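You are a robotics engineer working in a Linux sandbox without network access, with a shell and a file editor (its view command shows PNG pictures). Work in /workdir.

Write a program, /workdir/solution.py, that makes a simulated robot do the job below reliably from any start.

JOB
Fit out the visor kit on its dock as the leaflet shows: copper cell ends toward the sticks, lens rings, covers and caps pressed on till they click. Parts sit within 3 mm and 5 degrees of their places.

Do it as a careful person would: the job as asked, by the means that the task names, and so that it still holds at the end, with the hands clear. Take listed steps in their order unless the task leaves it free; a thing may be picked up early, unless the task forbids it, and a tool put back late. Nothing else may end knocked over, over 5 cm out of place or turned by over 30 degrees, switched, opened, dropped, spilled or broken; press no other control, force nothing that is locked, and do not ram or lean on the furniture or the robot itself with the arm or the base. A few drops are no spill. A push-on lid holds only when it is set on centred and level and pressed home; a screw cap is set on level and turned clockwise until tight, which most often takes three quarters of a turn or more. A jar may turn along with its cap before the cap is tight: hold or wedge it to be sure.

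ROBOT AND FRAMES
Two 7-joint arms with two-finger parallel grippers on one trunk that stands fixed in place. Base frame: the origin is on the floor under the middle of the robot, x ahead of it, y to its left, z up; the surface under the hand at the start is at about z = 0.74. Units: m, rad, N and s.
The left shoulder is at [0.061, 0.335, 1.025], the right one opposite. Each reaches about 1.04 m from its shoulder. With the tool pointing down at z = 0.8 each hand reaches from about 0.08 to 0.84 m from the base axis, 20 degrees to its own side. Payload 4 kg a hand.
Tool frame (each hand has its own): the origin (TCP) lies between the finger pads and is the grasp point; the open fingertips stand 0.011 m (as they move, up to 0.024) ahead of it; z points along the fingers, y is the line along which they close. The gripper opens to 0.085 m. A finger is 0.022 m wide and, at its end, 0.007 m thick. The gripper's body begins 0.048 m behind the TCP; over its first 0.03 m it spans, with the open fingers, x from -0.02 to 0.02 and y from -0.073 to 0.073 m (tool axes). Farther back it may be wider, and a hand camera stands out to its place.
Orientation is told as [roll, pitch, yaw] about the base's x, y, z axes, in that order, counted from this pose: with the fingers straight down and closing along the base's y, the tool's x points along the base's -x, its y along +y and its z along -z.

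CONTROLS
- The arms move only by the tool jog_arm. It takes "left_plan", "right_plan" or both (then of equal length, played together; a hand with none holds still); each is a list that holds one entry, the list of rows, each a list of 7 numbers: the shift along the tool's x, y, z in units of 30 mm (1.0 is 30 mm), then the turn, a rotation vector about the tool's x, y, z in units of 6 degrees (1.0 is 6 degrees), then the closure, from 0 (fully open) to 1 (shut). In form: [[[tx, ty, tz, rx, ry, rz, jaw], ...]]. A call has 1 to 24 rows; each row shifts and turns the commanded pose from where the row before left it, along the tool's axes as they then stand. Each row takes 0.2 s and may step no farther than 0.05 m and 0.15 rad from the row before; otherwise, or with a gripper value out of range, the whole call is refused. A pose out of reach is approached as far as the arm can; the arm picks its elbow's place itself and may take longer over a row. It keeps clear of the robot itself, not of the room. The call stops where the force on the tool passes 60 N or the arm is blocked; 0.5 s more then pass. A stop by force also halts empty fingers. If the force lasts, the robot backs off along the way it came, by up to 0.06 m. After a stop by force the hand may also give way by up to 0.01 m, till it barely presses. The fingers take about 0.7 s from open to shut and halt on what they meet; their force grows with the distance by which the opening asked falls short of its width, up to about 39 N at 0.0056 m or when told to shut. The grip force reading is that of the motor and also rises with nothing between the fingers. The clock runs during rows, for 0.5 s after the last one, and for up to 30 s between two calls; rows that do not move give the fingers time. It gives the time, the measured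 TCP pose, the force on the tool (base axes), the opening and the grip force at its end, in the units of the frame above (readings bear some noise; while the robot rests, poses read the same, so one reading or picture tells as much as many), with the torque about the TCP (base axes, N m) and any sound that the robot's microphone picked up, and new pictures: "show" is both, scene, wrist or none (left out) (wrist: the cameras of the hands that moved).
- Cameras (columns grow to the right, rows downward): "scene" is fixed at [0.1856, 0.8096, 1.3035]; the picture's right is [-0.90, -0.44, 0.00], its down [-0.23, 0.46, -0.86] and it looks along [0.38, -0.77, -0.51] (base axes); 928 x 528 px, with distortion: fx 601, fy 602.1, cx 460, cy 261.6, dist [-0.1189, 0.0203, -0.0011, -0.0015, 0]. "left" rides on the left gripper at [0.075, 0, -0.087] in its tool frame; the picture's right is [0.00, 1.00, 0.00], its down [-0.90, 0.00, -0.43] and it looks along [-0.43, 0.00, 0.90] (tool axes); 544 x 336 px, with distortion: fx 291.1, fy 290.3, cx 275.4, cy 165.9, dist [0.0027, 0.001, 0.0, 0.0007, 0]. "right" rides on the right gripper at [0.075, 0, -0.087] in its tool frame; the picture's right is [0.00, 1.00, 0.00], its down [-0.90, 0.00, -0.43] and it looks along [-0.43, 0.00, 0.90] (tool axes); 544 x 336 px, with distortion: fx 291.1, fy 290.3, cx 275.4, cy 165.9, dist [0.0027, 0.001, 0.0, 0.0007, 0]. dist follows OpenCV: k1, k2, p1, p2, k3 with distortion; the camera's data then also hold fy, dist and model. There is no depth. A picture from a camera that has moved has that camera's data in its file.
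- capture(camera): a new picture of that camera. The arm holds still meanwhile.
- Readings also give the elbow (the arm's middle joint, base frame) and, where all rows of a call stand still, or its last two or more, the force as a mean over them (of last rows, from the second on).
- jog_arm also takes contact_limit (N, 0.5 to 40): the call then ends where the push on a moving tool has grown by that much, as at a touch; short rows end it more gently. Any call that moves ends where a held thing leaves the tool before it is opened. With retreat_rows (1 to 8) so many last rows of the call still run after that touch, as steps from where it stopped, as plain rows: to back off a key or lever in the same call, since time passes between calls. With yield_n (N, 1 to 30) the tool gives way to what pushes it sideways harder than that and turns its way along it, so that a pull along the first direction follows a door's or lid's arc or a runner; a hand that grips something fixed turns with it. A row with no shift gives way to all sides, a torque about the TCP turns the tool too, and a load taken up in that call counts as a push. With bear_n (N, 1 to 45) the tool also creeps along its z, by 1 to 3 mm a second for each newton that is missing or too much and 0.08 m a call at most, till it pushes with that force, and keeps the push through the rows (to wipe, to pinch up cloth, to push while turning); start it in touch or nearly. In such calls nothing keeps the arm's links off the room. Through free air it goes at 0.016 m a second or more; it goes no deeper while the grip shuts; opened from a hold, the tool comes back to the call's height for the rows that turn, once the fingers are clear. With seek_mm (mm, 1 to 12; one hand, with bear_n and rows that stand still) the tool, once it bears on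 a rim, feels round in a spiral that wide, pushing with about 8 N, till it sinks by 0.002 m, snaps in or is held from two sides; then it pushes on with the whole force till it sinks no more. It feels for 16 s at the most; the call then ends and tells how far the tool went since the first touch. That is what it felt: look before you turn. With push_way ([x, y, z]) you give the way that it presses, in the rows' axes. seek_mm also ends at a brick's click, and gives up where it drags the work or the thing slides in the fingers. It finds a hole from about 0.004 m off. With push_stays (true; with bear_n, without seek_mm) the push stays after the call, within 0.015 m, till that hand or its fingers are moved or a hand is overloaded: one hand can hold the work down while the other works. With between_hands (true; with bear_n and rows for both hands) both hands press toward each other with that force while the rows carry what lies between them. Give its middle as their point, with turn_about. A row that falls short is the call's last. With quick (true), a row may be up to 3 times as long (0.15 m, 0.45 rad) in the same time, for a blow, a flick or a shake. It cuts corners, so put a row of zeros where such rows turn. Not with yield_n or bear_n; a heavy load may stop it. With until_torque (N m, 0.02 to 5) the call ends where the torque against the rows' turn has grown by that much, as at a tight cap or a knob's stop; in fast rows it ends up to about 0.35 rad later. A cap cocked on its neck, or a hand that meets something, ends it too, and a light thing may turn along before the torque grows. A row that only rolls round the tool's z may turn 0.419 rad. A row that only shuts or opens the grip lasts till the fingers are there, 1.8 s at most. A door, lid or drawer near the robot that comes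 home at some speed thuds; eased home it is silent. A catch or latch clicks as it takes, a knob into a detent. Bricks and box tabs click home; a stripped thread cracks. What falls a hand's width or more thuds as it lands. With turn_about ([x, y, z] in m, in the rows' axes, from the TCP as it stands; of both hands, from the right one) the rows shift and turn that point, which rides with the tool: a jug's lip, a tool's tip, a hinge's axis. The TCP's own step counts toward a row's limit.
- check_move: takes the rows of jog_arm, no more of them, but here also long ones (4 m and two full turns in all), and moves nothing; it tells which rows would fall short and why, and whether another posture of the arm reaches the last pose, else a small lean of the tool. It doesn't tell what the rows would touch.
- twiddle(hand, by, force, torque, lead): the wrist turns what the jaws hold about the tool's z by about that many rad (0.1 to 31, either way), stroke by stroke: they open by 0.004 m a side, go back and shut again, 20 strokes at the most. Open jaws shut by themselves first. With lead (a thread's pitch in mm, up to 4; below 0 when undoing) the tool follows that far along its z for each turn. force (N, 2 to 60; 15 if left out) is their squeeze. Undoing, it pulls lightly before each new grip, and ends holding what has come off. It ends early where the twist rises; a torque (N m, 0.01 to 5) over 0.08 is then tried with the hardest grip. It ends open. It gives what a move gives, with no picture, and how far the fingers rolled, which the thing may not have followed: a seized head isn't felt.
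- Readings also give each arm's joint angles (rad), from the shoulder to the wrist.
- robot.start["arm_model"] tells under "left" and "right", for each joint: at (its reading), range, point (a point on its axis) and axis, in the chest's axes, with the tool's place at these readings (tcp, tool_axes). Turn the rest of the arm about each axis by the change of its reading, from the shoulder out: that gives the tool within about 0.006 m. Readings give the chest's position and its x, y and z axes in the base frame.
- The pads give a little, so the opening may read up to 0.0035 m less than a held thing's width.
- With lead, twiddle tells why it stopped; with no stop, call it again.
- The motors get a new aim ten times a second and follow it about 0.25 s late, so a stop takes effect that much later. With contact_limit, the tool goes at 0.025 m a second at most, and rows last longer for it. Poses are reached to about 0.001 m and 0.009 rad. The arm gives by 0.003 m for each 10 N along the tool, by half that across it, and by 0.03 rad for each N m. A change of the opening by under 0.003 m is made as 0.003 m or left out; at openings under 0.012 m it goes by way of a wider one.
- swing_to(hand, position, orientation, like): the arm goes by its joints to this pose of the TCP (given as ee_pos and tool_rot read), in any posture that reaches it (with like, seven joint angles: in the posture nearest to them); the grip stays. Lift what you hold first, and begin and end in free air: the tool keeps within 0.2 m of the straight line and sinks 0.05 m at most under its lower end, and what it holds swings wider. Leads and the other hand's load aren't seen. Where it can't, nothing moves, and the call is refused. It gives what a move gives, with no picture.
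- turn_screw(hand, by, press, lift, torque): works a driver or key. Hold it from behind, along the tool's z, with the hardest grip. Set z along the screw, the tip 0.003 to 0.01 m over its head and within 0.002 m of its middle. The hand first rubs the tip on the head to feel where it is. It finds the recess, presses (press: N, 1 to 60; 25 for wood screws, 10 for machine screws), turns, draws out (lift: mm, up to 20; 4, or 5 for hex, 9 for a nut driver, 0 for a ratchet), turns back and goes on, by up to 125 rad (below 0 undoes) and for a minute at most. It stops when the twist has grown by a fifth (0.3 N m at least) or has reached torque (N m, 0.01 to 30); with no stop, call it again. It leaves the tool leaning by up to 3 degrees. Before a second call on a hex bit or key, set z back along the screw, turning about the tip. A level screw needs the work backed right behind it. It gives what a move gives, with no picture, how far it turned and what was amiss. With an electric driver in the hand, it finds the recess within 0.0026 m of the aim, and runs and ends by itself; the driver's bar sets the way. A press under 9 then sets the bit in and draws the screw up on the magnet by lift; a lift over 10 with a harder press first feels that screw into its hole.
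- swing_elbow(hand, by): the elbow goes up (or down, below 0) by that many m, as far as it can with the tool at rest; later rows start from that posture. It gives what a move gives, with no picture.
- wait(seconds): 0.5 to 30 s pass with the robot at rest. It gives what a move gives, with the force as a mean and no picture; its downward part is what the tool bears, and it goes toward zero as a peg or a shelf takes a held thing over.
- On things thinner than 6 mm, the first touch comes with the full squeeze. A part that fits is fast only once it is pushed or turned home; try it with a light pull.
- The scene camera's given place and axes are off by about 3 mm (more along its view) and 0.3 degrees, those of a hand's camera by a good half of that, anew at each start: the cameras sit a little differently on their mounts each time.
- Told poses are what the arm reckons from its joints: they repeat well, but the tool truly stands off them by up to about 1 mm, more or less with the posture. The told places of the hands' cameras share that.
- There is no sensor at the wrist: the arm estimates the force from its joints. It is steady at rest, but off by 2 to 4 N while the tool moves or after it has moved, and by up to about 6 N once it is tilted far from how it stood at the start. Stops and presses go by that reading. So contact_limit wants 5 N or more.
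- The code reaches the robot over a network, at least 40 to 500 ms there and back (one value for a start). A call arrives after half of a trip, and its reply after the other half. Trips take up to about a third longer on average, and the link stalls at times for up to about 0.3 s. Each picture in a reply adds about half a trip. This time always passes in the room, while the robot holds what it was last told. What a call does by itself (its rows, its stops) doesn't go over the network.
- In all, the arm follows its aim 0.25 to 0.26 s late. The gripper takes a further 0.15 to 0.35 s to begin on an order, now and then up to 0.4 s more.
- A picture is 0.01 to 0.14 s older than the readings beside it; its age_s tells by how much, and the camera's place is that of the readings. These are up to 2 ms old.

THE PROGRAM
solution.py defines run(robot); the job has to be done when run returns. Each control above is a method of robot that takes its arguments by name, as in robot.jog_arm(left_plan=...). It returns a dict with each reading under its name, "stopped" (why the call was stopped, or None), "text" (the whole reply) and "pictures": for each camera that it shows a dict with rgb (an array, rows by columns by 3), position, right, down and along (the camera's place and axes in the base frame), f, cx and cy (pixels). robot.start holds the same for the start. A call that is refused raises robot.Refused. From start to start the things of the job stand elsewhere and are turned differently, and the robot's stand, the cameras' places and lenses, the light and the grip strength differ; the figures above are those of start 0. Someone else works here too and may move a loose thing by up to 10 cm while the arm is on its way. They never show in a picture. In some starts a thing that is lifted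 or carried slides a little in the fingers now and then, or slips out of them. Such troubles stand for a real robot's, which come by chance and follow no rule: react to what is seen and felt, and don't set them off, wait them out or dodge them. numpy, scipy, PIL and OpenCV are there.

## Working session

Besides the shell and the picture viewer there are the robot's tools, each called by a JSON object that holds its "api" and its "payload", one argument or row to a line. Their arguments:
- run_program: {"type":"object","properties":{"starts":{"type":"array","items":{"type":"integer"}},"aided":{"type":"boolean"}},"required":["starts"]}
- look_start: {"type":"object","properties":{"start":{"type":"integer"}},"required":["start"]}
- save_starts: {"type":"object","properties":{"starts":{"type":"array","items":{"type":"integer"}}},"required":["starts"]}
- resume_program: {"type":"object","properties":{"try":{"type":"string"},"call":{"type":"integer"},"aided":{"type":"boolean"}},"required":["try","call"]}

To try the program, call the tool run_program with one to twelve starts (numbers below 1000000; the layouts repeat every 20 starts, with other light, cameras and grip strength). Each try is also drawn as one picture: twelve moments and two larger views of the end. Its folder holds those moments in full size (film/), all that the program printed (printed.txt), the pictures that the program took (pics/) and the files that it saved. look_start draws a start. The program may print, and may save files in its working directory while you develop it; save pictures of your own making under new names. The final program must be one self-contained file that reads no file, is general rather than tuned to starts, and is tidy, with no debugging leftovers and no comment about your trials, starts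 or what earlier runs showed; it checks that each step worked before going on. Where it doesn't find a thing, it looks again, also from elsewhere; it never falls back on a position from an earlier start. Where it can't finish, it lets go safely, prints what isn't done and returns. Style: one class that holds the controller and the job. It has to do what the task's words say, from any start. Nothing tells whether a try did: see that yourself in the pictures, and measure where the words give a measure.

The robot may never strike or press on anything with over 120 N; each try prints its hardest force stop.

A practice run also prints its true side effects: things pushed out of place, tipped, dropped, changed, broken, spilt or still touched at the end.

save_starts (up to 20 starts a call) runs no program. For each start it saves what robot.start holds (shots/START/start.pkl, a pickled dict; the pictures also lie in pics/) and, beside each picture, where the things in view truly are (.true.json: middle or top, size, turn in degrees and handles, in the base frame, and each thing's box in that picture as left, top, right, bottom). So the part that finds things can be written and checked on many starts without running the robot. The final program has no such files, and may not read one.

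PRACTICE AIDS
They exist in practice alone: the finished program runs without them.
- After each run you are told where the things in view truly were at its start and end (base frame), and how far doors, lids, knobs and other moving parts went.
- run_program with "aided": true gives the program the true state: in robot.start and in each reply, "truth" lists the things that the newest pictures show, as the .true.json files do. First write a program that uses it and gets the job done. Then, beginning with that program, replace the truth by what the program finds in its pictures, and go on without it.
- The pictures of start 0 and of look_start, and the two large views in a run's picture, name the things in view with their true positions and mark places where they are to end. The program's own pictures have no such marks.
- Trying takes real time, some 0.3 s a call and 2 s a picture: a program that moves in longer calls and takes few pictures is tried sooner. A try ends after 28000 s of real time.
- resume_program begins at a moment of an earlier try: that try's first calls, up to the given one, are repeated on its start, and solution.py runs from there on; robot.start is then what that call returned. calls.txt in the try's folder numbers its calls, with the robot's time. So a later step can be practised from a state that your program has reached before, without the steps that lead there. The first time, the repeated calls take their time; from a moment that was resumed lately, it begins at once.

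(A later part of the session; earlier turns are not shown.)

```bash
cd /workdir && cat src/c_geo.py src/d_parts.py
```

```text
def unit(v):
    return v / np.maximum(np.linalg.norm(v, axis=-1, keepdims=True), 1e-12)


def turn(vector):
    return Rotation.from_rotvec(vector).as_matrix()


def turn_vector(matrix):
    return Rotation.from_matrix(matrix[:3, :3]).as_rotvec()


def frame(position=(0, 0, 0), axes=np.eye(3)):
    pose = np.eye(4)
    pose[:3, :3], pose[:3, 3] = axes[:3, :3], position
    return pose


def inverse(pose):
    return frame(-pose[:3, 3] @ pose[:3, :3], pose.T)


def carry(pose, points):
    return points @ pose[:3, :3].T + pose[:3, 3]


def outline(half_x, half_y, radius, spacing):
    """Evenly spaced points of a rounded rectangle, and their outward normals."""
    angles = np.radians(np.repeat(np.arange(4) * 90, 16) + np.tile(np.linspace(0, 90, 16), 4))
    normals = np.c_[np.cos(angles), np.sin(angles)]
    corners = np.repeat([(1, 1), (-1, 1), (-1, -1), (1, -1)], 16, axis=0)
    points = corners * (half_x - radius, half_y - radius) + radius * normals
    path = np.c_[points, normals][[*range(64), 0]]
    length = np.r_[0, np.cumsum(np.linalg.norm(np.diff(path[:, :2], axis=0), axis=1) + 1e-12)]
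    count = 4 * max(2, round(length[-1] / spacing / 4))
    at = (np.arange(count) + 0.5) * length[-1] / count
    even = np.stack([np.interp(at, length, column) for column in path.T], axis=1)
    return even[:, :2], unit(even[:, 2:]), points, angles


def side_distances(prisms, points):
    """Signed distance of points to each prism's outline, seen from above."""
    x, y, half_x, half_y, radius = prisms.T[1:6]
    dx = np.abs(points[..., :1] - x) - half_x + radius
    dy = np.abs(points[..., 1:2] - y) - half_y + radius
    return np.hypot(np.maximum(dx, 0), np.maximum(dy, 0)) + np.minimum(np.maximum(dx, dy), 0) - radius


def prism_distances(prisms, points):
    """Signed distance of points to each prism."""
    low, high, foot, head = prisms.T[6:]
    side = side_distances(prisms, points)
    under, over = low - points[..., 2:], points[..., 2:] - high
    end = np.maximum(under, over)
    box = np.hypot(np.maximum(side, 0), np.maximum(end, 0)) + np.minimum(np.maximum(side, end), 0)
    return np.maximum(box, (side + np.maximum(under + foot, over + head)) * 0.707)


def model_distance(model, points):
    """Signed distance of points, given in the model's frame, to its surface."""
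    each = prism_distances(model.body, points)
    distance = each[..., 0]
    for k in range(1, len(model.body)):
        solid = model.body[k, 0] == SOLID
        distance = np.minimum(distance, each[..., k]) if solid else np.maximum(distance, -each[..., k])
    return distance


def prism_edges(prism, spacing):
    """Points on a prism's edges, as rows of place, tangent, the two faces' normals, and sharp or not."""
    role, x, y, half_x, half_y, radius, low, high, foot, head = prism
    loops = [(head, high, 90, 45), (0, high - head, 45, 0)] if head else [(0, high, 90, 0)]
    if role != MARK:
        loops += [(0, low + foot, 0, -45), (foot, low, -45, -90)] if foot else [(0, low, 0, -90 * role)]
    for inset, z, *slopes in loops:
        grow = -inset * role
        flat, out, _, _ = outline(half_x + grow, half_y + grow, max(radius + grow, 0), spacing)
        ones = np.ones((len(flat), 1))
        faces = [np.c_[out * role * np.cos(s), ones * np.sin(s)] for s in np.radians(slopes)]
        sharp = abs(slopes[0] - slopes[1]) == 90
        yield np.c_[flat + (x, y), ones * z, -out[:, 1], out[:, 0], ones * 0, *faces, ones * sharp]
    if role == SOLID:
        _, _, flat, angles = outline(half_x, half_y, radius, spacing)
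        ones = np.ones((len(flat), 1))
        limits = angles[::16].repeat(16)
        turned = [np.clip(angles + d, limits, limits + np.pi / 2) for d in np.radians([-3, 3])]
        faces = [np.c_[np.cos(a), np.sin(a), ones * 0] for a in turned]
        for z in np.arange(low + foot + spacing / 2, high - head, spacing):
            yield np.c_[flat + (x, y), ones * z, ones * UP, *faces, ones * 0]


def build_model(rows):
    prisms = np.array([(row[0], *(np.array(row[2:]) * MM)) for row in rows])
    body = prisms[np.isin(prisms[:, 0], (SOLID, POCKET))]
    low, high = body[:, 6].min(), body[:, 7].max()
    pockets = body[:, 0] == POCKET
    body[pockets, 6] -= 5 * MM * (body[pockets, 6] <= low)
    body[pockets, 7] += 5 * MM * (body[pockets, 7] >= prisms[0, 7] - 0.5 * MM)
    body[pockets, 8:] = 0
    spacing = np.clip(prisms[0, 3:5].sum() / 22, 1.5 * MM, 5 * MM)
    spacing = max(spacing, prisms[0, 3] / 40)
    edges = np.vstack([loop for prism in prisms if prism[0] != PAINT for loop in prism_edges(prism, spacing)])
    return Record(prisms=prisms, body=body, colours=[row[1] for row in rows], edges=edges, middle=UP * (low + high) / 2,
                  half=np.r_[np.max(np.abs(body[:, 1:3]) + body[:, 3:5], axis=0), (high - low) / 2])


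MODELS = {kind: build_model(rows) for kind, rows in PRISMS.items()}


def distance_to(things, points, within=0.03):
    """Each point's distance to the nearest of the things, capped."""
    nearest = np.full(len(points), within)
    for thing in things:
        local = carry(inverse(thing.pose), points)
        near = (np.abs(local - thing.model.middle) < thing.model.half + within).all(axis=1)
        if near.any():
            nearest[near] = np.minimum(nearest[near], model_distance(thing.model, local[near]))
    return nearest


def fingertip(opening):
    """How far the fingertips stand ahead of the TCP."""
    return np.sqrt(0.0575 ** 2 - (opening / 2 - 0.0057) ** 2) - 0.0327


def finger_boxes(opening):
    """Both fingers as boxes in the tool frame, (low corner, high corner) each; the pads come first."""
    y, tip = opening / 2, fingertip(opening)
    return np.array([((-x, min(y * side, (y + out) * side), tip - top), (x, max(y * side, (y + out) * side), tip - end))
                     for x, out, top, end in ((0.011, 0.0066, 0.0375, 0), (0.0075, 0.013, 0.045, 0.007),
                                              (0.0135, 0.022, 0.045, 0.034), (0.0135, 0.032, 0.07, 0.041))
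                     for side in (1, -1)])


def wire_box(low, high, spacing):
    axes = [np.linspace(a, b, int(np.ceil((b - a) / spacing)) + 1) for a, b in zip(low, high)]
    points = np.stack(np.meshgrid(*axes), axis=-1).reshape(-1, 3)
    return points[((points == low) | (points == high)).sum(axis=1) >= 2]


@lru_cache(maxsize=None)
def hand_points(opening):
    """Points on the hand in the tool frame, and the room that each should be left."""
    boxes = finger_boxes(opening)
    rim = outline(0.011, 0.01875, 0.005, 0.004)[0] + (0, fingertip(opening) - 0.01875)
    pads = [np.insert(rim, 1, y, axis=1) for y in boxes[:2, :, 1].ravel()]
    links = [wire_box(*box, 0.006) for box in boxes[2:]]
    body = [wire_box(low, high, 0.012) for low, high in np.array([
        ((-20, -68, -100), (20, 68, -52)), ((58, -25, -122), (107, 25, -77)),
        ((-56, -38, -135), (58, 38, -75)), ((-45, -45, -300), (45, 45, -135))]) * MM]
    points = np.vstack(pads + links + body)
    return points, np.interp(points[:, 2], (-0.075, -0.04), (6 * MM, 0))


def wrist_of(tool):
    return tool[:3, 3] - WRIST_TO_TOOL * tool[:3, 2]


def arm_angles(hand, tool, slack=0.0):
    """The joint angles that give a tool pose with the elbow up; None if the arm would be strained or cramped."""
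    side, upper, lower = HANDS[hand], 0.4208, 0.3144
    x, y, z = wrist_of(tool) - SHOULDERS[hand]
    bend = np.arccos(np.clip((x * x + y * y + z * z - upper ** 2 - lower ** 2) / (2 * upper * lower), -1, 1))
    lean = np.arctan2(np.hypot(x, y), z) - np.arctan2(lower * np.sin(bend), upper + lower * np.cos(bend))
    heading = np.arctan2(y, x)
    ch, sh, cf, sf = np.cos(heading), np.sin(heading), np.cos(lean + bend), np.sin(lean + bend)
    wrist = np.array([[ch * cf, sh * cf, -sf], [-sh, ch, 0], [ch * sf, sh * sf, cf]]) @ tool[:3, :3] * (-1, -1, 1)
    angles = np.array([-side * heading, lean, 0, bend, side * np.arctan2(wrist[1, 2], wrist[0, 2]),
                       np.arccos(np.clip(wrist[2, 2], -1, 1)), side * np.arctan2(wrist[2, 1], -wrist[2, 0])])
    within = (angles + slack > (-2, -0.1, -1, 0.25, -1.9, 0.3, -2.75)) & (angles - slack < (2, 2, 1, 2.38, 1.9, 1.92, 2.75))
    return angles if within.all() and np.hypot(*wrist_of(tool)[:2]) > 0.3 - slack / 4 else None


def between(start, end, twist=None, stride=0.04):
    """Poses on the straight way from start to end, each within one row of the one before.

    twist tells roughly how far, and so which way round, the tool is to roll."""
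    change = start[:3, :3].T @ end[:3, :3]
    swing = unit(np.cross(UP, change[:, 2])) * np.arccos(np.clip(change[2, 2], -1, 1))
    roll = turn_vector(turn(-swing) @ change)[2]
    if twist is not None:
        roll += 2 * np.pi * round((twist - roll) / (2 * np.pi))
    shift = end[:3, 3] - start[:3, 3]
    count = int(max(np.linalg.norm(shift) / stride, np.hypot(roll, np.linalg.norm(swing)) / 0.135)) + 1
    return [frame(start[:3, 3] + t * shift, start[:3, :3] @ turn(swing * t) @ turn(UP * roll * t))
            for t in np.arange(1, count + 1) / count]


def shifted(pose, shift):
    return frame(pose[:3, 3] + shift, pose)


def tilt_of(axis):
    return np.arccos(np.clip(axis[2], -1, 1))


def way_out(tool):
    """The upward direction in which fingers leave a part without brushing it."""
    return unit(UP - tool[:3, 1] * tool[2, 1])


def is_near(pose, other):
    change = inverse(pose) @ other
    return np.linalg.norm(change[:3, 3]) < 0.03 and np.linalg.norm(turn_vector(change)) < 0.6


def project(view, points):
    """Pixel places of points of the base frame."""
    local = (points - view.pose[:3, 3]) @ view.pose[:3, :3]
    x, y = np.moveaxis(local[..., :2] / np.maximum(local[..., 2:], 0.01), -1, 0)
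    k1, k2, p1, p2 = view.dist[:4]
    r2 = x * x + y * y
    radial = 1 + k1 * np.minimum(r2, 2) + k2 * np.minimum(r2, 2) ** 2
    return np.stack([x * radial + 2 * p1 * x * y + p2 * (r2 + 2 * x * x),
                     y * radial + p1 * (r2 + 2 * y * y) + 2 * p2 * x * y], axis=-1) * view.focal + view.centre


def sample(image, pixels):
    grid = pixels.astype(np.float32)
    return cv2.remap(image, grid[..., 0], grid[..., 1], cv2.INTER_LINEAR, borderMode=cv2.BORDER_REPLICATE)


def in_sight(view, points, things, margin=1.2 * MM):
    """Which points are in the picture, and hidden neither by the fingers nor by the things."""
    pixels = project(view, points)
    seen = ((pixels > 4) & (pixels < np.array(view.image.shape[1::-1]) - 5)).all(axis=-1)
    eye = view.pose[:3, 3]
    if view.fingers is not None:
        to_tool = inverse(view.tool)
        start = carry(to_tool, eye)
        rays = (carry(to_tool, points) - start)[:, None, None]
        hits = (view.fingers + np.array([[-margin], [margin]]) - start) / np.where(rays == 0, 1e-9, rays)
        enter, leave = hits.min(axis=2).max(axis=2), hits.max(axis=2).min(axis=2)
        seen &= ~((enter < leave) & (enter < 1)).any(axis=1)
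    steps = np.geomspace(2 * MM, 0.13, 20)[:, None]
    rays = points[seen, None] + unit(eye - points[seen])[:, None] * steps
    seen[seen] = distance_to(things, rays.reshape(-1, 3), 0.0).reshape(-1, len(steps)).min(axis=1) > -0.25 * MM
    return seen


def visible_edges(view, model, pose, things=()):
    """The model's edge points that should show in the view."""
    edges = model.edges
    to_eye = carry(inverse(pose), view.pose[:3, 3]) - edges[:, :3]
    first, second = ((edges[:, k:k + 3] * to_eye).sum(axis=1) > 0 for k in (6, 9))
    edges = edges[(first != second) | (first & (edges[:, 12] > 0))]
    return edges[in_sight(view, carry(pose, edges[:, :3]), [Record(model=model, pose=pose), *things, *view.load])]


def find_edges(view, points, tangents, reach):
    """Looks across each projected edge: its pixel normal, the offset of the edge seen, its strength."""
    pixels = project(view, points)
    along = unit(project(view, points + 0.2 * MM * tangents) - pixels)
    across = along[:, ::-1] * (1, -1)
    offsets = np.arange(-2 * np.ceil(reach) - 3, 2 * np.ceil(reach) + 4) / 2
    line = pixels[:, None] + offsets[:, None] * across[:, None]
    profile = sum(sample(view.image, line + k * along[:, None]) for k in (-1.2, 0, 1.2)) / 3
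    slope = np.linalg.norm(profile[:, 2:] - profile[:, :-2], axis=-1)
    before, here, after = slope[:, :-2], slope[:, 1:-1], slope[:, 2:]
    merit = np.sqrt(here) * ((here >= before) & (here > after)) * np.exp(-(offsets[2:-2] / reach) ** 2)
    best = np.arange(len(points)), merit.argmax(axis=1)
    shift = (after[best] - before[best]) / np.maximum(2 * here[best] - before[best] - after[best], 1e-6) / 4
    strength = np.clip(here[best] / (4 * view.noise + 0.03 * profile.mean(axis=(1, 2))) - 0.5, 0, 1) * (merit[best] > 0)
    return across, offsets[2:-2][best[1]] + np.clip(shift, -0.25, 0.25), strength


def edge_rows(view, pose, edges, reach, pivot):
    """How each edge's pixel offset answers to a shift and a turn about the pivot, the offsets, their weights."""
    points = carry(pose, edges[:, :3])
    across, offset, strength = find_edges(view, points, edges[:, 3:6] @ pose[:3, :3].T, reach)
    moved = project(view, points[:, None] + 0.1 * MM * np.eye(3)) - project(view, points)[:, None]
    by_shift = np.einsum("nkj,nj->nk", moved, across) / (0.1 * MM)
    return np.c_[by_shift, np.cross(points - pivot, by_shift)], offset, strength


def fit_pose(model, pose, views, spread, reaches=(6, 4, 3, 2, 1.5, 1.5), things=(), prior=None):
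    """Moves the model onto the edges seen. spread: how far it may shift and turn along the base axes.

    Returns the pose and the share of its edges that were found, each direction counting alike."""
    prior = pose if prior is None else prior
    stiffness = np.diag(1 / np.array(spread, float) ** 2)
    for count, reach in enumerate(reaches):
        if count % 2 == 0:
            shown = [(view, visible_edges(view, model, pose, things)) for view in views]
        pivot = carry(pose, model.middle)
        rows = [edge_rows(view, pose, edges, reach, pivot) for view, edges in shown if len(edges)]
        if not rows:
            return pose, 0.0
        jacobian, offset, strength = (np.concatenate(column) for column in zip(*rows))
        back = np.r_[carry(prior, model.middle) - pivot, turn_vector(prior[:3, :3] @ pose[:3, :3].T)]
        step = np.zeros(6)
        for scale in (reach, reach / 2, reach / 3):
            weight = strength / (1 + ((offset - jacobian @ step) / scale) ** 2) ** 2 / max(scale, 1) ** 2
            step = np.linalg.solve(jacobian.T * weight @ jacobian + stiffness,
                                   jacobian.T @ (weight * offset) + stiffness @ back)
        pose = frame(pivot + step[:3], turn(step[3:])) @ frame(-pivot) @ pose
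    found = strength * (np.abs(offset - jacobian @ step) < 0.9)
    ways = np.concatenate([np.abs(edges[:, 3:6]).argmax(axis=1) for _, edges in shown])
    shares = [found[ways == way].mean() for way in range(3) if np.mean(ways == way) > 0.12]
    return pose, np.prod(shares) ** (1 / len(shares))


def best_fit(fits):
    """The one of several pairs of pose and score that scores highest."""
    return max(fits, key=lambda fit: fit[1])


CAMERA_IN_TOOL = frame((0.075, 0, -0.0872), turn([0, -0.44472, 0]) @ turn([0, 0, np.pi / 2]))


def make_view(picture, opening=None, mount=CAMERA_IN_TOOL):
    """A picture with its camera; a hand's camera also with the tool's pose and the fingers."""
    raw = picture["rgb"].astype(np.float32)
    image = cv2.GaussianBlur(raw, (0, 0), 0.7)
    axes = Rotation.from_matrix(np.array([picture[k] for k in ("right", "down", "along")]).T).as_matrix()
    tool = frame(picture["position"], axes) @ inverse(CAMERA_IN_TOOL)
    red, green, blue = np.log(image + 4).transpose(2, 0, 1)
    light = np.log(image.mean(axis=2) + 4)
    return Record(image=image, pose=tool @ mount, tool=tool, load=[],
                  shades=np.dstack([red - green, blue - green, light - np.float32(np.percentile(light, 85))]),
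                  noise=0.6 * np.median(np.linalg.norm(np.diff(image, axis=1), axis=-1)),
                  focal=np.array([picture["f"], picture.get("fy", picture["f"])]),
                  centre=np.array([picture["cx"], picture["cy"]]), dist=picture.get("dist", np.zeros(5)),
                  fingers=None if opening is None else finger_boxes(opening))


def new_thing(name, pose=None):
    kind = name.split()[-1]
    return Record(name=name, kind=kind, model=MODELS[kind], pose=pose, seat=None, local=None, handled=False, troubles=0)


def own_up(kind):
    """The part's own axis that points up once it is fitted."""
    return np.array([0.0, -1.0, 0.0]) if kind == "cell" else UP


def middle_of(thing, pose=None):
    return carry(thing.pose if pose is None else pose, thing.model.middle)


def spun(thing, pose, vector):
    """A pose turned about the thing's middle."""
    middle = middle_of(thing, pose)
    return frame(middle, turn(vector)) @ frame(-middle) @ pose


def lies_to_roll(part, pose):
    return part.kind in ROUND and abs(pose[2, 2]) < 0.707


def unrolled(part, pose):
    """A round part on its side, rolled about its axis till its y points down."""
    if not lies_to_roll(part, pose):
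        return pose
    across = unit(np.cross(pose[:3, 2], UP))
    return frame(pose[:3, 3], np.c_[across, np.cross(pose[:3, 2], across), pose[:3, 2]])


def resting_frame(part, pose):
    """The frame under the part's middle whose z is the part's axis nearest to the vertical."""
    k = np.abs(pose[2, :3]).argmax()
    up = np.eye(3)[k] * np.sign(pose[2, k])
    across = np.eye(3)[int(k == 0)]
    axes = np.c_[across, np.cross(up, across), up]
    return pose @ frame(part.model.middle - up * part.model.half[k], axes)


def is_upright(part):
    return (part.pose[:3, :3] @ own_up(part.kind))[2] > 0.707


def levelled(part, pose, floor):
    """The pose turned till the part stands level, and set on a floor of that height."""
    up = resting_frame(part, pose)[:3, 2]
    pose = spun(part, pose, unit(np.cross(up, UP)) * tilt_of(up))
    return shifted(pose, UP * (floor - resting_frame(part, pose)[2, 3]))


def grips_on(part):
    """Ways to hold the part as it lies: (dislike, the tool's pose in the part's frame, width)."""
    rest = inverse(part.pose) @ resting_frame(part, part.pose)
    sites, pitches = GRIPS[part.kind], (0, 10, 20, 30, 40)
    if not is_upright(part):
        size = 2 * np.abs(rest[:3, :3].T @ part.model.half) / MM
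        lying = np.abs(own_up(part.kind) @ rest[:3, :3])
        angles = range(0, 180, 15) if part.kind in ROUND and abs(rest[2, 2]) > 0.5 else (0, 90)
        sites = [(0, 0, max(2, size[2] - 18) + lift, angle, size[int(angle == 90)], lift / 4 + 0.7 - size[int(angle == 90)] / 100)
                 for angle in angles for lift in (0, 2.5) if lying[int(angle == 90)] < 0.5 and size[int(angle == 90)] < 75]
        pitches = (0, 10, 20, 28, 34, 41, 49, 56)
    for (x, y, floor, angle, width, dislike), flip, pitch in product(sites, (0, 180), {*pitches, *-np.array(pitches)}):
        lean = np.radians(pitch)
        axes = turn(UP * np.radians(angle + 90 + flip)) @ POINTING_DOWN @ turn([0, lean, 0])
        pinch = np.array([x, y, floor + 6 * abs(np.sin(lean)) + 6 * np.cos(lean) + 5]) * MM
        yield dislike, rest @ frame(pinch - axes[:, 2] * (fingertip(width * MM) - 0.011), axes), width * MM


def seated_poses(kind, place):
    """The poses, in its host's frame, that a part may take at a seat."""
    if kind == "cell":
        return [frame(np.array(place) * MM, turn([-np.pi / 2, 0, 0])) @ frame(-MODELS[kind].middle)]
    step = 15 if kind in ROUND else 180 if kind in ("cover", "pack") else 360
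    return [frame(np.array(place) * MM, turn(UP * np.radians(angle))) for angle in range(0, 360, step)]


def seat_error(part, pose, seat):
    """How far a pose is from a seat: the shift in the host's frame, and the angle."""
    local = inverse(seat.host.pose) @ pose
    shift = middle_of(part, local) - middle_of(part, seat.poses[0])
    if part.kind in ROUND:
        return shift, np.arccos(np.clip(local[:3, 2] @ seat.poses[0][:3, 2], -1, 1))
    return shift, min(np.linalg.norm(turn_vector(inverse(goal) @ local)) for goal in seat.poses)


def needs_pressing(seat):
    return seat.clicks or seat.name == "cell"


def lies_in(part, pose, seat):
    """Whether a part at that pose lies in the seat, so that at most a press is still needed."""
    shift, angle = seat_error(part, pose, seat)
    height, lean = (seat.depth, 10) if needs_pressing(seat) else (3 * MM, 5)
    return np.hypot(*shift[:2]) < 3 * MM and abs(shift[2]) < height and angle < np.radians(lean)
```

```bash
cd /workdir && cat src/e_find.py && sed -n 1,300p src/f_job.py
```

```text
@lru_cache(maxsize=None)
def top_view(name, attitude):
    """A thing as it shows from above in an attitude: its points with their colours, and its outline."""
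    model, axes = new_thing(name).model, turn(np.radians(attitude))
    half = np.abs(axes) @ model.half
    step = max(1.5 * MM, half[:2].max() / 36)
    x, y = (np.arange(-np.ceil(h / step) - 1, np.ceil(h / step) + 2) * step for h in half[:2])
    grid = np.stack(np.meshgrid(x, y, np.linspace(half[2], -half[2], 60), indexing="ij"), axis=-1)
    inside = model_distance(model, grid @ axes + model.middle) < 0
    covered = inside.any(axis=-1)
    tops = np.take_along_axis(grid, inside.argmax(axis=-1)[..., None, None], axis=2)[:, :, 0]
    touched = prism_distances(model.prisms, tops[covered] @ axes + model.middle) < 1.2 * MM
    labels = np.array([name.split()[0] if colour == "tint" else colour for colour in model.colours])
    colours = labels[len(labels) - 1 - touched[:, ::-1].argmax(axis=1)]
    blurred = cv2.GaussianBlur(covered.astype(np.float32), (0, 0), 1, borderType=cv2.BORDER_CONSTANT)
    rim = covered & (cv2.erode(covered.astype(np.uint8), None) == 0)
    outward = unit(-np.stack(np.gradient(blurred), axis=-1)[rim])
    return Record(lying=frame(UP * half[2], axes) @ frame(-model.middle), size=half[:2].max(),
                  points=tops[covered] + UP * half[2], colours=colours, height=np.median(tops[covered, 2]) + half[2],
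                  rim=tops[rim, :2] + outward * step / 2, outward=outward)


def likeness(shades, colour):
    middle, leeway = np.array(COLOURS[colour], np.float32)
    return 1 / (1 + (((shades - middle) / leeway) ** 2).sum(axis=-1) ** 2)


def floor_height(things, points, ceiling=np.inf):
    """The height of the highest level surface under each point and the ceiling."""
    height = np.full(points.shape[:-1], TABLE_TOP)
    for thing in (thing for thing in things if thing.pose[2, 2] > 0.9):
        local = (points[..., :2] - thing.pose[:2, 3]) @ thing.pose[:2, :2]
        near = (np.abs(local) < thing.model.half[:2]).all(axis=-1)
        top = np.full(near.sum(), -1.0)
        for prism, inside in zip(thing.model.body, side_distances(thing.model.body, local[near]).T < 0):
            top[inside & (prism[7] >= top)] = prism[7] if prism[0] == SOLID else prism[6] if prism[6] > 0 else -1
        top += local[near] @ thing.pose[2, :2] + thing.pose[2, 3]
        height[near] = np.maximum(height[near], top * (top < ceiling))
    return height


def open_pixels(view, covers):
    """A mask of the picture without its border, the fingers, their load and the covering things."""
    mask = np.ones(view.image.shape[:2], np.uint8)
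    blocks = [carry(view.tool, np.array(list(product(*box.T)))) for box in view.fingers]
    for points in blocks + [carry(load.pose, load.model.edges[:, :3]) for load in view.load]:
        cv2.fillConvexPoly(mask, cv2.convexHull(project(view, points).astype(np.int32)), 0)
    mask = cv2.erode(mask, np.ones((11, 11)), borderValue=0)
    for thing in covers:
        cv2.fillConvexPoly(mask, cv2.convexHull(project(view, carry(thing.pose, thing.model.edges[:, :3])).astype(np.int32)), 0)
    return mask.astype(np.float32)


def evidence(views, points, colours, covers=()):
    """Maps over a grid of points: the contrast in four directions, then each colour's likeness."""
    total, weights = np.zeros((4 + len(colours), *points.shape[:2]), np.float32), np.full(points.shape[:2], 1e-3)
    for view in views:
        pixels = project(view, points)
        weight = sample(open_pixels(view, covers), pixels) * unit(view.pose[:3, 3] - points)[..., 2].clip(0) ** 4
        rows, columns = np.nonzero(weight)
        if not len(rows):
            continue
        window = np.s_[rows.min():rows.max() + 1, columns.min():columns.max() + 1]
        shades = sample(view.shades, pixels[window])
        maps = [np.linalg.norm(np.roll(shades, way, (0, 1)) - np.roll(shades, np.negative(way), (0, 1)), axis=-1)
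                for way in ((1, 0), (1, 1), (0, 1), (-1, 1))]
        maps = [np.minimum(contrast / 0.3, 1) for contrast in maps] + [likeness(shades, colour) for colour in colours]
        total[:, *window] += weight[window] * maps
        weights[window] += weight[window]
    return (total / weights).astype(np.float32)


def spaced(rows, count):
    return rows[np.random.default_rng(0).permutation(len(rows))[:count]]


def telling_colours(look):
    """The colours that cover enough of a top view to be seen, with their points and weights."""
    shares = {colour: np.mean(look.colours == colour) for colour in COLOURS}
    weights = {colour: share ** 0.5 for colour, share in shares.items() if share > 0.01}
    return [(colour, look.points[look.colours == colour], weight / sum(weights.values())) for colour, weight in weights.items()]


def table_grid(step):
    return np.stack(np.meshgrid(np.arange(0.2, 1.05, step), np.arange(-0.72, 0.72, step), TABLE_TOP, indexing="ij"), axis=-1)[:, :, 0]


def likely_boards(views):
    """Poses in which the board's outline has much wood just inside it and little just outside."""
    step = 4 * MM
    grid, size = table_grid(step), 2 * MODELS["board"].half[:2] / step
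    wood = evidence(views, grid + UP * 9 * MM, ["wood"])[4] ** 2
    peaks = []
    for angle in np.arange(-12, 12, 0.6):
        kernel = np.zeros((231, 231), np.float32)
        for grow, value in ((6, -1), (0, 1), (-8, 0.1)):
            corners = cv2.boxPoints(((115, 115), tuple(size - 1 + grow), -angle))
            cv2.fillConvexPoly(kernel, np.rint(corners * 16).astype(int), value, shift=4)
        contrast = cv2.filter2D(wood, -1, kernel, borderType=cv2.BORDER_CONSTANT)
        place = grid.reshape(-1, 3)[contrast.argmax()]
        peaks.append((contrast.max(), frame(place, turn(UP * np.radians(angle - 90)))))
    return [pose for _, pose in sorted(peaks, key=lambda peak: -peak[0])[:10]]


def likely_poses(name, attitude, views, supports, covers, allowed, count):
    """The best matches of a top view on the supports, at points for which allowed holds: (score, pose) each."""
    look = top_view(name, attitude)
    step = np.clip(look.size / 14, 2 * MM, 5 * MM)
    border = int(1.5 * look.size / step) + 2
    grid = table_grid(step)
    grid[..., 2] = floor_height(supports, grid)
    tops = np.dstack([grid[..., :2], cv2.blur(grid[..., 2], (5, 5)) + look.height])
    patches = telling_colours(look)
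    maps = evidence(views, tops, [colour for colour, _, _ in patches], covers)
    maps = np.pad(maps, ((0, 0), (border, border), (border, border)))
    promising = cv2.blur(maps[4:].max(axis=0), (border, border))[border:-border, border:-border] > 0.02
    rows, columns = np.nonzero(promising & allowed(grid))
    if not len(rows):
        return []
    top, left = rows.min(), columns.min()
    grid = grid[top:rows.max() + 1, left:columns.max() + 1]

    def mean_at(layers, places):
        cells = np.rint(places / step).astype(int) + border + (top, left)
        return sum(maps[k, i:i + grid.shape[0], j:j + grid.shape[1]] for k, (i, j) in zip(layers, cells)) / len(cells)

    is_disc = new_thing(name).kind in ROUND and attitude != ON_SIDE
    samples = 30 + int(look.size / step)
    outward, rim = spaced(look.outward, samples), spaced(look.rim, samples)
    best, yaws = np.zeros(grid.shape[:2]), np.zeros(grid.shape[:2])
    for yaw in [0] if is_disc else np.arange(0, 2 * np.pi, min(1.3 * step / look.size, 0.3)):
        spin = turn(UP * yaw)[:2, :2].T
        ways = np.rint((np.arctan2(outward[:, 1], outward[:, 0]) + yaw) / (np.pi / 4)).astype(int) % 4
        colour = sum(weight * mean_at([4 + k] * samples, spaced(points, samples // 2)[:, :2] @ spin)
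                     for k, (_, points, weight) in enumerate(patches))
        score = colour * (0.2 + 0.8 * mean_at(ways, rim @ spin))
        yaws[score > best] = yaw
        best = np.maximum(best, score)
    best *= allowed(grid)
    peaks = []
    for _ in range(count):
        cell = np.unravel_index(best.argmax(), best.shape)
        peaks.append((best[cell], frame(grid[cell], turn(UP * yaws[cell])) @ look.lying))
        best[np.linalg.norm(grid - grid[cell], axis=-1) < 0.7 * look.size] = 0
    return peaks


def colour_match(thing, pose, views, others):
    """How well the pictures show the thing's colours where the pose puts them."""
    pose = unrolled(thing, pose)
    attitude = max((FLAT, OVER, ON_SIDE, ON_END, (90, 0, 0), (0, -90, 0)), key=lambda way: turn(np.radians(way))[2] @ pose[2, :3])
    look = top_view(thing.name, attitude)
    total = weights = 0.0
    for colour, points, weight in telling_colours(look):
        points = carry(pose @ inverse(look.lying), spaced(points, 40))
        shown = [(view, points[in_sight(view, points + UP * MM, others)]) for view in views]
        found = [likeness(sample(view.shades, project(view, seen)[None])[0], colour) for view, seen in shown if len(seen)]
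        if sum(map(len, found)) > 4:
            total, weights = total + weight * np.log(np.concatenate(found).mean() + 0.01), weights + weight
    return np.exp(total / weights) if weights else 0.0


def spot_evidence(part, pose, views):
    """How clearly the part's dark spots show where the pose puts them; below zero if they are missing."""
    places, way = SPOTS[part.kind]
    spots = np.array(places) * MM
    total = 0.0
    for view in views:
        middles, *sides = (carry(pose, spots + (0, y * MM, 0)) for y in (0, -5.5, 5.5))
        facing = way * pose[:3, 2] @ unit(view.pose[:3, 3] - middles[0])
        if facing > 0.3 and in_sight(view, middles, []).all():
            wobble = np.array(list(product((-1, 0, 1), repeat=2)))[:, None] * 1.2
            light = [sample(view.shades, project(view, points) + wobble)[..., 2] for points in (middles, *sides)]
            depth = (np.minimum(light[1], light[2]).mean(axis=0) - light[0]).mean(axis=1).max()
            total += facing * np.clip(depth - 0.12, -0.12, 0.12)
    return total


def right_way_round(part, pose, views):
    """The pose, or the pose turned end over end if the part's spots speak for that."""
    if part.kind not in SPOTS:
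        return pose
    flipped = unrolled(part, spun(part, pose, pose[:3, 0] * np.pi))
    return flipped if spot_evidence(part, flipped, views) > spot_evidence(part, pose, views) + 0.02 else pose


def settle(part, pose, floor, nudge):
    """The pose in which the part rests at that place, with its weight nudged aside; floor gives heights."""
    free = np.outer(pose[:2, 2], pose[:2, 2]) if lies_to_roll(part, pose) else np.eye(2)
    for _ in range(3):
        middle, points = middle_of(part, pose), carry(pose, part.model.edges[:, :3])
        faces = ConvexHull(np.c_[points[:, :2] - middle[:2], floor(points) - points[:, 2]]).equations
        faces = faces[faces[:, 2] >= min(0.6, faces[:, 2].max())]
        planes = -faces[:, (0, 1, 3)] / faces[:, 2:3]
        plane = planes[(planes @ (*free @ nudge, 1)).argmin()]
        along_x, along_y = free @ plane[:2]
        pose = shifted(spun(part, pose, [along_y, -along_x, 0]), UP * plane[2])
    return unrolled(part, pose)


class VisorKit:
    """The controller and the job."""

    def __init__(self, robot):
        self.robot = robot
        self.state = robot.start
        self.mount = {hand: CAMERA_IN_TOOL for hand in HANDS}
        self.bias = {hand: np.zeros(3) for hand in HANDS}
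        self.tool = {hand: self.reading(hand) for hand in HANDS}
        self.jaws = {hand: WIDE_OPEN for hand in HANDS}
        self.hold = None
        self.clicked = False
        self.pressed = False
        self.mirages = []
        self.board = new_thing("board")
        self.room = [new_thing("slab", frame(UP * TABLE_TOP)),
                     new_thing("slab", frame(SHOULDERS["right"] - (0, 0.14, 0), turn([-np.pi / 2, 0, 0])))]
        self.dock = new_thing("dock")
        self.parts = [new_thing(name) for name, host, places, *_ in STEPS
                      for _ in range(len(places) * (2 if host == "wand" else 1))]
        self.seats = [Record(name=name, host=host, poses=seated_poses(name.split()[-1], place), depth=depth * MM,
                             clicks=clicks, done=False)
                      for name, kind, places, depth, clicks in STEPS
                      for host in [self.dock, *self.parts] if host.kind == kind for place in places]

    # Moving

    def reading(self, hand):
        axes = Rotation.from_euler("xyz", self.state[f"{hand}_tool_rot"]).as_matrix() @ POINTING_DOWN
        return frame(np.array(self.state[f"{hand}_ee_pos"]) - self.bias[hand], axes)

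    def call(self, hand, control, /, **arguments):
        """Runs a control and notes what it reports; returns why it stopped early, or an empty text."""
        self.state = control(**arguments)
        self.tool[hand] = self.reading(hand)
        self.clicked |= any(word in str(self.state.get("heard")) for word in ("snap", "click"))
        if self.hold and self.state[f"{self.hold.hand}_opening"] < self.hold.width - 0.007:
            part = self.give_up_hold()
            raise RuntimeError(f"the {part.name} slipped out of the fingers")
        return self.state["stopped"] or ("out of reach" if "out of reach" in self.state["text"] else "")

    def follow(self, hand, poses, **options):
        """Moves the tool through the poses; returns why it stopped early, or an empty text."""
        closure = 1 - self.jaws[hand] / WIDE_OPEN
        while poses:
            batch, poses = poses[:24], poses[24:]
            steps = [inverse(a) @ b for a, b in zip([self.tool[hand], *batch], batch)]
            rows = [np.r_[step[:3, 3] / 0.03, turn_vector(step) / np.radians(6), closure] for step in steps]
            stopped = self.call(hand, self.robot.jog_arm, **{f"{hand}_plan": [np.round(rows, 5).tolist()]}, **options)
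            if "left the tool" in stopped:
                self.set_jaws(hand, self.jaws[hand])
                reached = np.argmin([np.abs(pose - self.tool[hand]).sum() for pose in batch])
                poses = between(self.tool[hand], batch[reached]) + batch[reached + 1:] + poses
            elif stopped:
                return stopped
        return ""

    def line(self, hand, goal, stride=0.04, **options):
        return self.follow(hand, between(self.tool[hand], goal, stride=stride), **options)

    def set_jaws(self, hand, opening):
        self.jaws[hand] = min(opening, WIDE_OPEN)
        self.follow(hand, [self.tool[hand]])

    def things(self, but=None):
        """Everything on the table whose place is known."""
        return [thing for thing in (self.board, self.dock, *self.parts) if thing.pose is not None and thing is not but]

    def headroom(self, hand, poses, opening=None):
        """The least room that the hand and its load have at the poses."""
        points, margins = hand_points(round(self.hold.width if self.hold else opening or self.jaws[hand], 3))
        if self.hold:
            load = carry(self.hold.pose, self.hold.part.model.edges[::5, :3])
            points, margins = np.vstack([points, load]), np.r_[margins, np.zeros(len(load))]
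        idle = new_thing("hand", self.tool[OTHER_HAND[hand]] @ frame(axes=turn([np.pi, 0, 0])))
        swept = np.vstack([carry(pose, points) for pose in poses])
        return (distance_to([idle, *self.room, *self.things()], swept) - np.tile(margins, len(poses))).min()

    def open_wide(self, hand):
        """Opens the empty hand fully, higher up if there is no room for that where it is."""
        if self.jaws[hand] < WIDE_OPEN:
            poses = [shifted(self.tool[hand], UP * lift) for lift in np.arange(0, 0.1, 0.015)]
            pose = next((pose for pose in poses if self.headroom(hand, [pose], WIDE_OPEN) > 0.012), poses[-1])
            if pose is not poses[0]:
                self.line(hand, pose)
            self.set_jaws(hand, WIDE_OPEN)

    def elbow_room(self, hand):
        """Lifts the elbow if it has wandered sideways; returns how far it then is from the walls."""
        sideways = unit(np.cross(UP, wrist_of(self.tool[hand]) - SHOULDERS[hand]))
        for _ in range(2):
            if abs((self.state[f"{hand}_elbow"] - SHOULDERS[hand]) @ sideways) > 0.06:
                self.call(hand, self.robot.swing_elbow, hand=hand, by=0.3)
        return distance_to(self.room, np.array([self.state[f"{hand}_elbow"]]), 0.3)[0] - ELBOW_RADIUS

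    def cross(self, hand, poses):
        """Follows a long way, in stretches too short for the elbow to wander into a wall."""
        while poses:
            count = max(int(self.elbow_room(hand) / 0.016), 1)
            stopped = self.follow(hand, poses[:count])
            if stopped:
                raise RuntimeError(f"the {hand} hand was stopped on its way: {stopped}")
            poses = poses[count:]

    def crossing(self, hand, stops):
        """The poses of a way through the stops, or None if the arm can't follow it."""
        angles = [arm_angles(hand, stop, 0.08) for stop in stops]
        if any(each is None for each in angles):
            return None
        poses = [stops[0]]
        for start, end, a, b in zip(stops, stops[1:], angles, angles[1:]):
            poses += between(start, end, HANDS[hand] * (b[6] - a[6]), 0.03)
        return poses if all(arm_angles(hand, pose, 0.08) is not None for pose in poses) else None

    def travel(self, hand, goal):
        """Goes up, across and down to the goal, no higher than the things on the way require."""
        start = self.tool[hand]
        for room, pull, height in product((0.014, 0.006, 0.0), (0, 0.15, 0.3), np.arange(0, 0.2, 0.02)):
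            level = min(start[2, 3], goal[2, 3]) + height
            ends = [shifted(pose, UP * max(level - pose[2, 3], 0)) for pose in (start, goal)]
            inner = [shifted(pose, (SHOULDERS[hand] - pose[:3, 3]) * (1, 1, 0) * pull) for pose in ends] if pull else []
            across = self.crossing(hand, [ends[0], *inner, ends[1]])
            if across and self.headroom(hand, across) > room:
                rise = between(start, ends[0]) + ends[:1] if level > start[2, 3] + MM else []
                sink = ends[1:] + between(ends[1], goal) if level > goal[2, 3] + MM else []
                self.cross(hand, rise + across[1:] + sink)
                return
        raise RuntimeError(f"the {hand} hand has no free way")

    def rest_pose(self, hand):
        return frame((0.38, 0.36 * HANDS[hand], 0.98), turn(UP * np.pi) @ POINTING_DOWN)

    def swing(self, hand, goal):
        """Goes by the joints to the posture with the elbow up."""
        orientation = Rotation.from_matrix(goal[:3, :3] @ POINTING_DOWN).as_euler("xyz")
        self.call(hand, self.robot.swing_to, hand=hand, position=goal[:3, 3].tolist(), orientation=orientation.tolist(),
                  like=arm_angles(hand, goal).tolist())

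    def park(self, hand):
        rest = self.rest_pose(hand)
        if np.linalg.norm(self.tool[hand][:3, 3] - rest[:3, 3]) > 0.01:
            self.travel(hand, rest)

    # Looking

    def look(self, hand):
        picture = self.robot.capture(camera=hand)["pictures"][hand]
        view = make_view(picture, self.state[f"{hand}_opening"], self.mount[hand])
        self.bias[hand] += (self.reading(hand)[:3, 3] - view.tool[:3, 3]) / 2
        self.tool[hand] = view.tool
        return view

    def calibrate(self, hand, views):
        """Finds how the camera sits on the hand from where the open fingers show."""
        model = Record(**vars(MODELS["jaws"]))
        model.edges = model.edges[model.edges[:, 1] < 0.022]
        view = Record(**vars(views[0]))
        view.image, view.pose, view.fingers = np.mean([each.image for each in views], axis=0), CAMERA_IN_TOOL, None
        jaws = frame(axes=turn([-np.pi / 2, 0, 0]))
        spread = (0.002,) * 3 + (0.003,) * 3
        pose, share = best_fit(fit_pose(model, shifted(jaws, shift), [view], spread, (8, 6, 4, 3, 2, 1.5), prior=jaws)
                               for shift in product((-3 * MM, 0, 3 * MM), repeat=3))
        self.note("calibrated", hand, (pose[:3, 3] / MM), share)  #DEV
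        if share > 0.5:
            self.mount[hand] = jaws @ inverse(pose) @ CAMERA_IN_TOOL
            for each in views:
                each.pose = each.tool @ self.mount[hand]

    def sweep(self, hand, lean, xs, *ys):
        """Pictures of this hand's half of the table."""
        self.park(OTHER_HAND[hand])
        self.open_wide(hand)
        axes = turn([0, -lean, 0]) @ turn(UP * np.pi) @ POINTING_DOWN
        (near, far), (inner, outer) = xs, ys[hand == "right"]
        places = ((near, inner), (far, inner), (far, outer), (near, outer))
        poses = [frame(np.r_[place, 1.1] - axes @ CAMERA_IN_TOOL[:3, 3], axes) for place in places]
        views = self.view_from(hand, [pose for pose in poses if self.is_free(hand, pose)])
        if self.mount[hand] is CAMERA_IN_TOOL:
            self.calibrate(hand, views)
        return views

    def furnish(self):
        """Places the leaflet behind the board and the wall on its right, for the arms to keep off."""
        self.room[1:] = [new_thing("leaflet", self.board.pose @ frame((0, 0.162, 0), turn([-0.47, 0, 0]))),
                         new_thing("slab", self.board.pose @ frame((0.605, 0, 0), turn([0, -np.pi / 2, 0])))]

    def move_to_pose(self, thing, pose):
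        """Notes a thing's new pose, or None if it isn't on the table; what is seated on it goes along."""
        thing.pose = pose
        for part in self.parts:
            if part.seat and part.seat.host is thing:
                self.move_to_pose(part, None if pose is None else pose @ part.local)

    def surroundings(self, thing):
        """The known things other than this one and what is seated on it."""
        def rides(part):
            return part.seat is not None and (part.seat.host is thing or rides(part.seat.host))
        return [other for other in self.things(thing) if not rides(other)]

    def supports(self, thing):
        """What a thing may lie on: the board and, once it has been handled, anything unlike itself."""
        return [other for other in self.surroundings(thing) if other is self.board or thing.handled and other.name != thing.name]

    def resting_poses(self, thing, pose):
        """The ways in which a thing could rest at that place, the nearest first."""
        ceiling = max(middle_of(thing, pose)[2], TABLE_TOP + 0.01)
        supports, poses = self.supports(thing), []
        for nudge in np.array([(1, 1), (1, -1), (-1, 1), (-1, -1)]) * max(thing.model.half.max() / 12, 2 * MM):
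            rest = settle(thing, pose, lambda points: floor_height(supports, points, ceiling), nudge)
            if all(np.linalg.norm((rest - other)[2, :3]) > 0.02 for other in poses):
                poses.append(rest)
        return sorted(poses, key=lambda rest: np.linalg.norm((rest - pose)[2, :3]))

    def refine(self, thing, guess, views, reach):
        """Fits a thing as resting on its supports, or freely if that explains the pictures far better."""
        others, reaches = self.surroundings(thing), np.geomspace(reach, 1.5, 6)

        def fit_resting(pose):
            for stage in np.split(reaches, 3):
                pose, share = fit_pose(thing.model, self.resting_poses(thing, pose)[0], views, LEVEL, stage, others)
            return pose, share

        free, free_share = fit_pose(thing.model, guess, views, LOOSE, reaches, others)
        starts = self.resting_poses(thing, guess) + self.resting_poses(thing, free)[:1]
        fits = [fit_resting(start) for start in starts]
        floors = floor_height([self.board], carry(free, thing.model.edges[:, :3]))
        if 0.7 < np.mean(floors == floors.min()) < 1:
            fits.append(fit_pose(thing.model, levelled(thing, free, floors.min()), views, LEVEL, reaches, others))
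        pose, share = best_fit(fits)
        raised = middle_of(thing, free)[2] - middle_of(thing, starts[-1])[2]
        self.note("   refine", thing.name, free_share, [round(f[1], 2) for f in fits], np.degrees(np.linalg.norm(pose[2, :3] - free[2, :3])), (middle_of(thing, free) - middle_of(thing, pose)) / MM)  #DEV
        if raised > -1.5 * MM and free_share > share + 0.15:
            pose, share = free, free_share - 0.1
        return unrolled(thing, pose), share

    def is_vacant(self, points, radius):
        """Whether a part of that radius could lie at the points: on the table, in front of the leaflet."""
        local = carry(inverse(self.board.pose), points)
        along, ahead = np.abs(local[..., 0]), local[..., 1]
        return (along < 0.57) & (ahead > -0.36) & ((ahead + radius < 0.163) | (along > 0.28))

    def judge(self, thing, guess, views):
        """Fits a thing from a guess; returns the pose, and how well that explains the pictures."""
        middle, others = middle_of(thing, guess), self.things(thing)
        near = [view for view in views if in_sight(view, carry(guess, thing.model.edges[::9, :3]), []).mean() > 0.2]
        if not near:
            return guess, 0
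        pixel = min(np.linalg.norm(view.pose[:3, 3] - middle) / view.focal[0] for view in near)
        reach = np.clip((3 * MM + thing.model.half.max() / 25) / pixel, 4, 10)
        pose, share = self.refine(thing, guess, near, reach)
        score = share * colour_match(thing, pose, near, others) ** 0.7
        middle = middle_of(thing, pose)
        score *= distance_to([other for other in others if other.name == thing.name], middle[None])[0] > 6 * MM
        score *= 0.75 ** sum(name == thing.name and np.linalg.norm(at - middle) < 0.015 for name, at in self.mirages)
        self.note("  cand", thing.name, share, score, middle_of(thing, pose) / MM, pose[2, :3])  #DEV
        return pose, score

    def search(self, thing, views):
        """The best pose of a thing in the pictures, and its score."""
        others = [other for other in self.surroundings(thing) if other is not self.board]
        attitudes = USUAL.get(thing.kind, [FLAT]) + FALLEN.get(thing.kind, []) * thing.handled

        def allowed(points):
            room = distance_to(others, points.reshape(-1, 3) + UP * 0.007, 0.007).reshape(points.shape[:2])
            return self.is_vacant(points, thing.model.half[:2].min()) & (room > 0.006)

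        covers = [other for other in others if other.kind == "visor" and not thing.handled]
        peaks = [peak for attitude in attitudes
                 for peak in likely_poses(thing.name, attitude, views, self.supports(thing), covers, allowed, 6)]
        peaks.sort(key=lambda peak: -peak[0])
        best = None, 0
        for coarse, guess in peaks[:8]:
            if coarse < max(0.15, 0.7 * peaks[0][0] * (best[1] > 0.5)):
                break
            self.note(" peak", coarse)  #DEV
            for angle in (0, np.pi) if thing.kind in ("dock", "visor", "pad") else (0,):
                best = best_fit([best, self.judge(thing, spun(thing, guess, UP * angle), views)])
        return self.polish(thing, *best, views)

    def polish(self, thing, pose, score, views):
        """Tries a middling match again from a little to each side."""
        if not 0.15 < score < SURE:
            return pose, score
        steps = resting_frame(thing, pose)[:3, :2].T * max(thing.model.half.max() / 15, 3 * MM)
        best = best_fit([(pose, score)] + [self.judge(thing, shifted(pose, step), views) for step in (*steps, *-steps)])
        return self.polish(thing, *best, views) if best[1] > score + 0.05 else best

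    def find_board(self, views):
        """Fits the board to the edges of its colour, which shadows don't share."""
        hues = [Record(**{**vars(view), "image": 100 + 200 * view.shades[..., :2]}) for view in views]
        spread, others = (0.005, 0.005, 0.0002, 1e-4, 1e-4, 0.02), self.things(self.board)
        self.board.pose, share = best_fit(fit_pose(self.board.model, guess, hues, spread, things=others)
                                          for guess in likely_boards(views))
        self.note("FOUND", "board", share, self.board.pose[:3, 3] / MM)  #DEV

    def find_all(self, views):
        """Checks the loose things' places and searches for those that aren't there; returns those not found."""
        loose = [part for part in self.parts if not part.seat]
```

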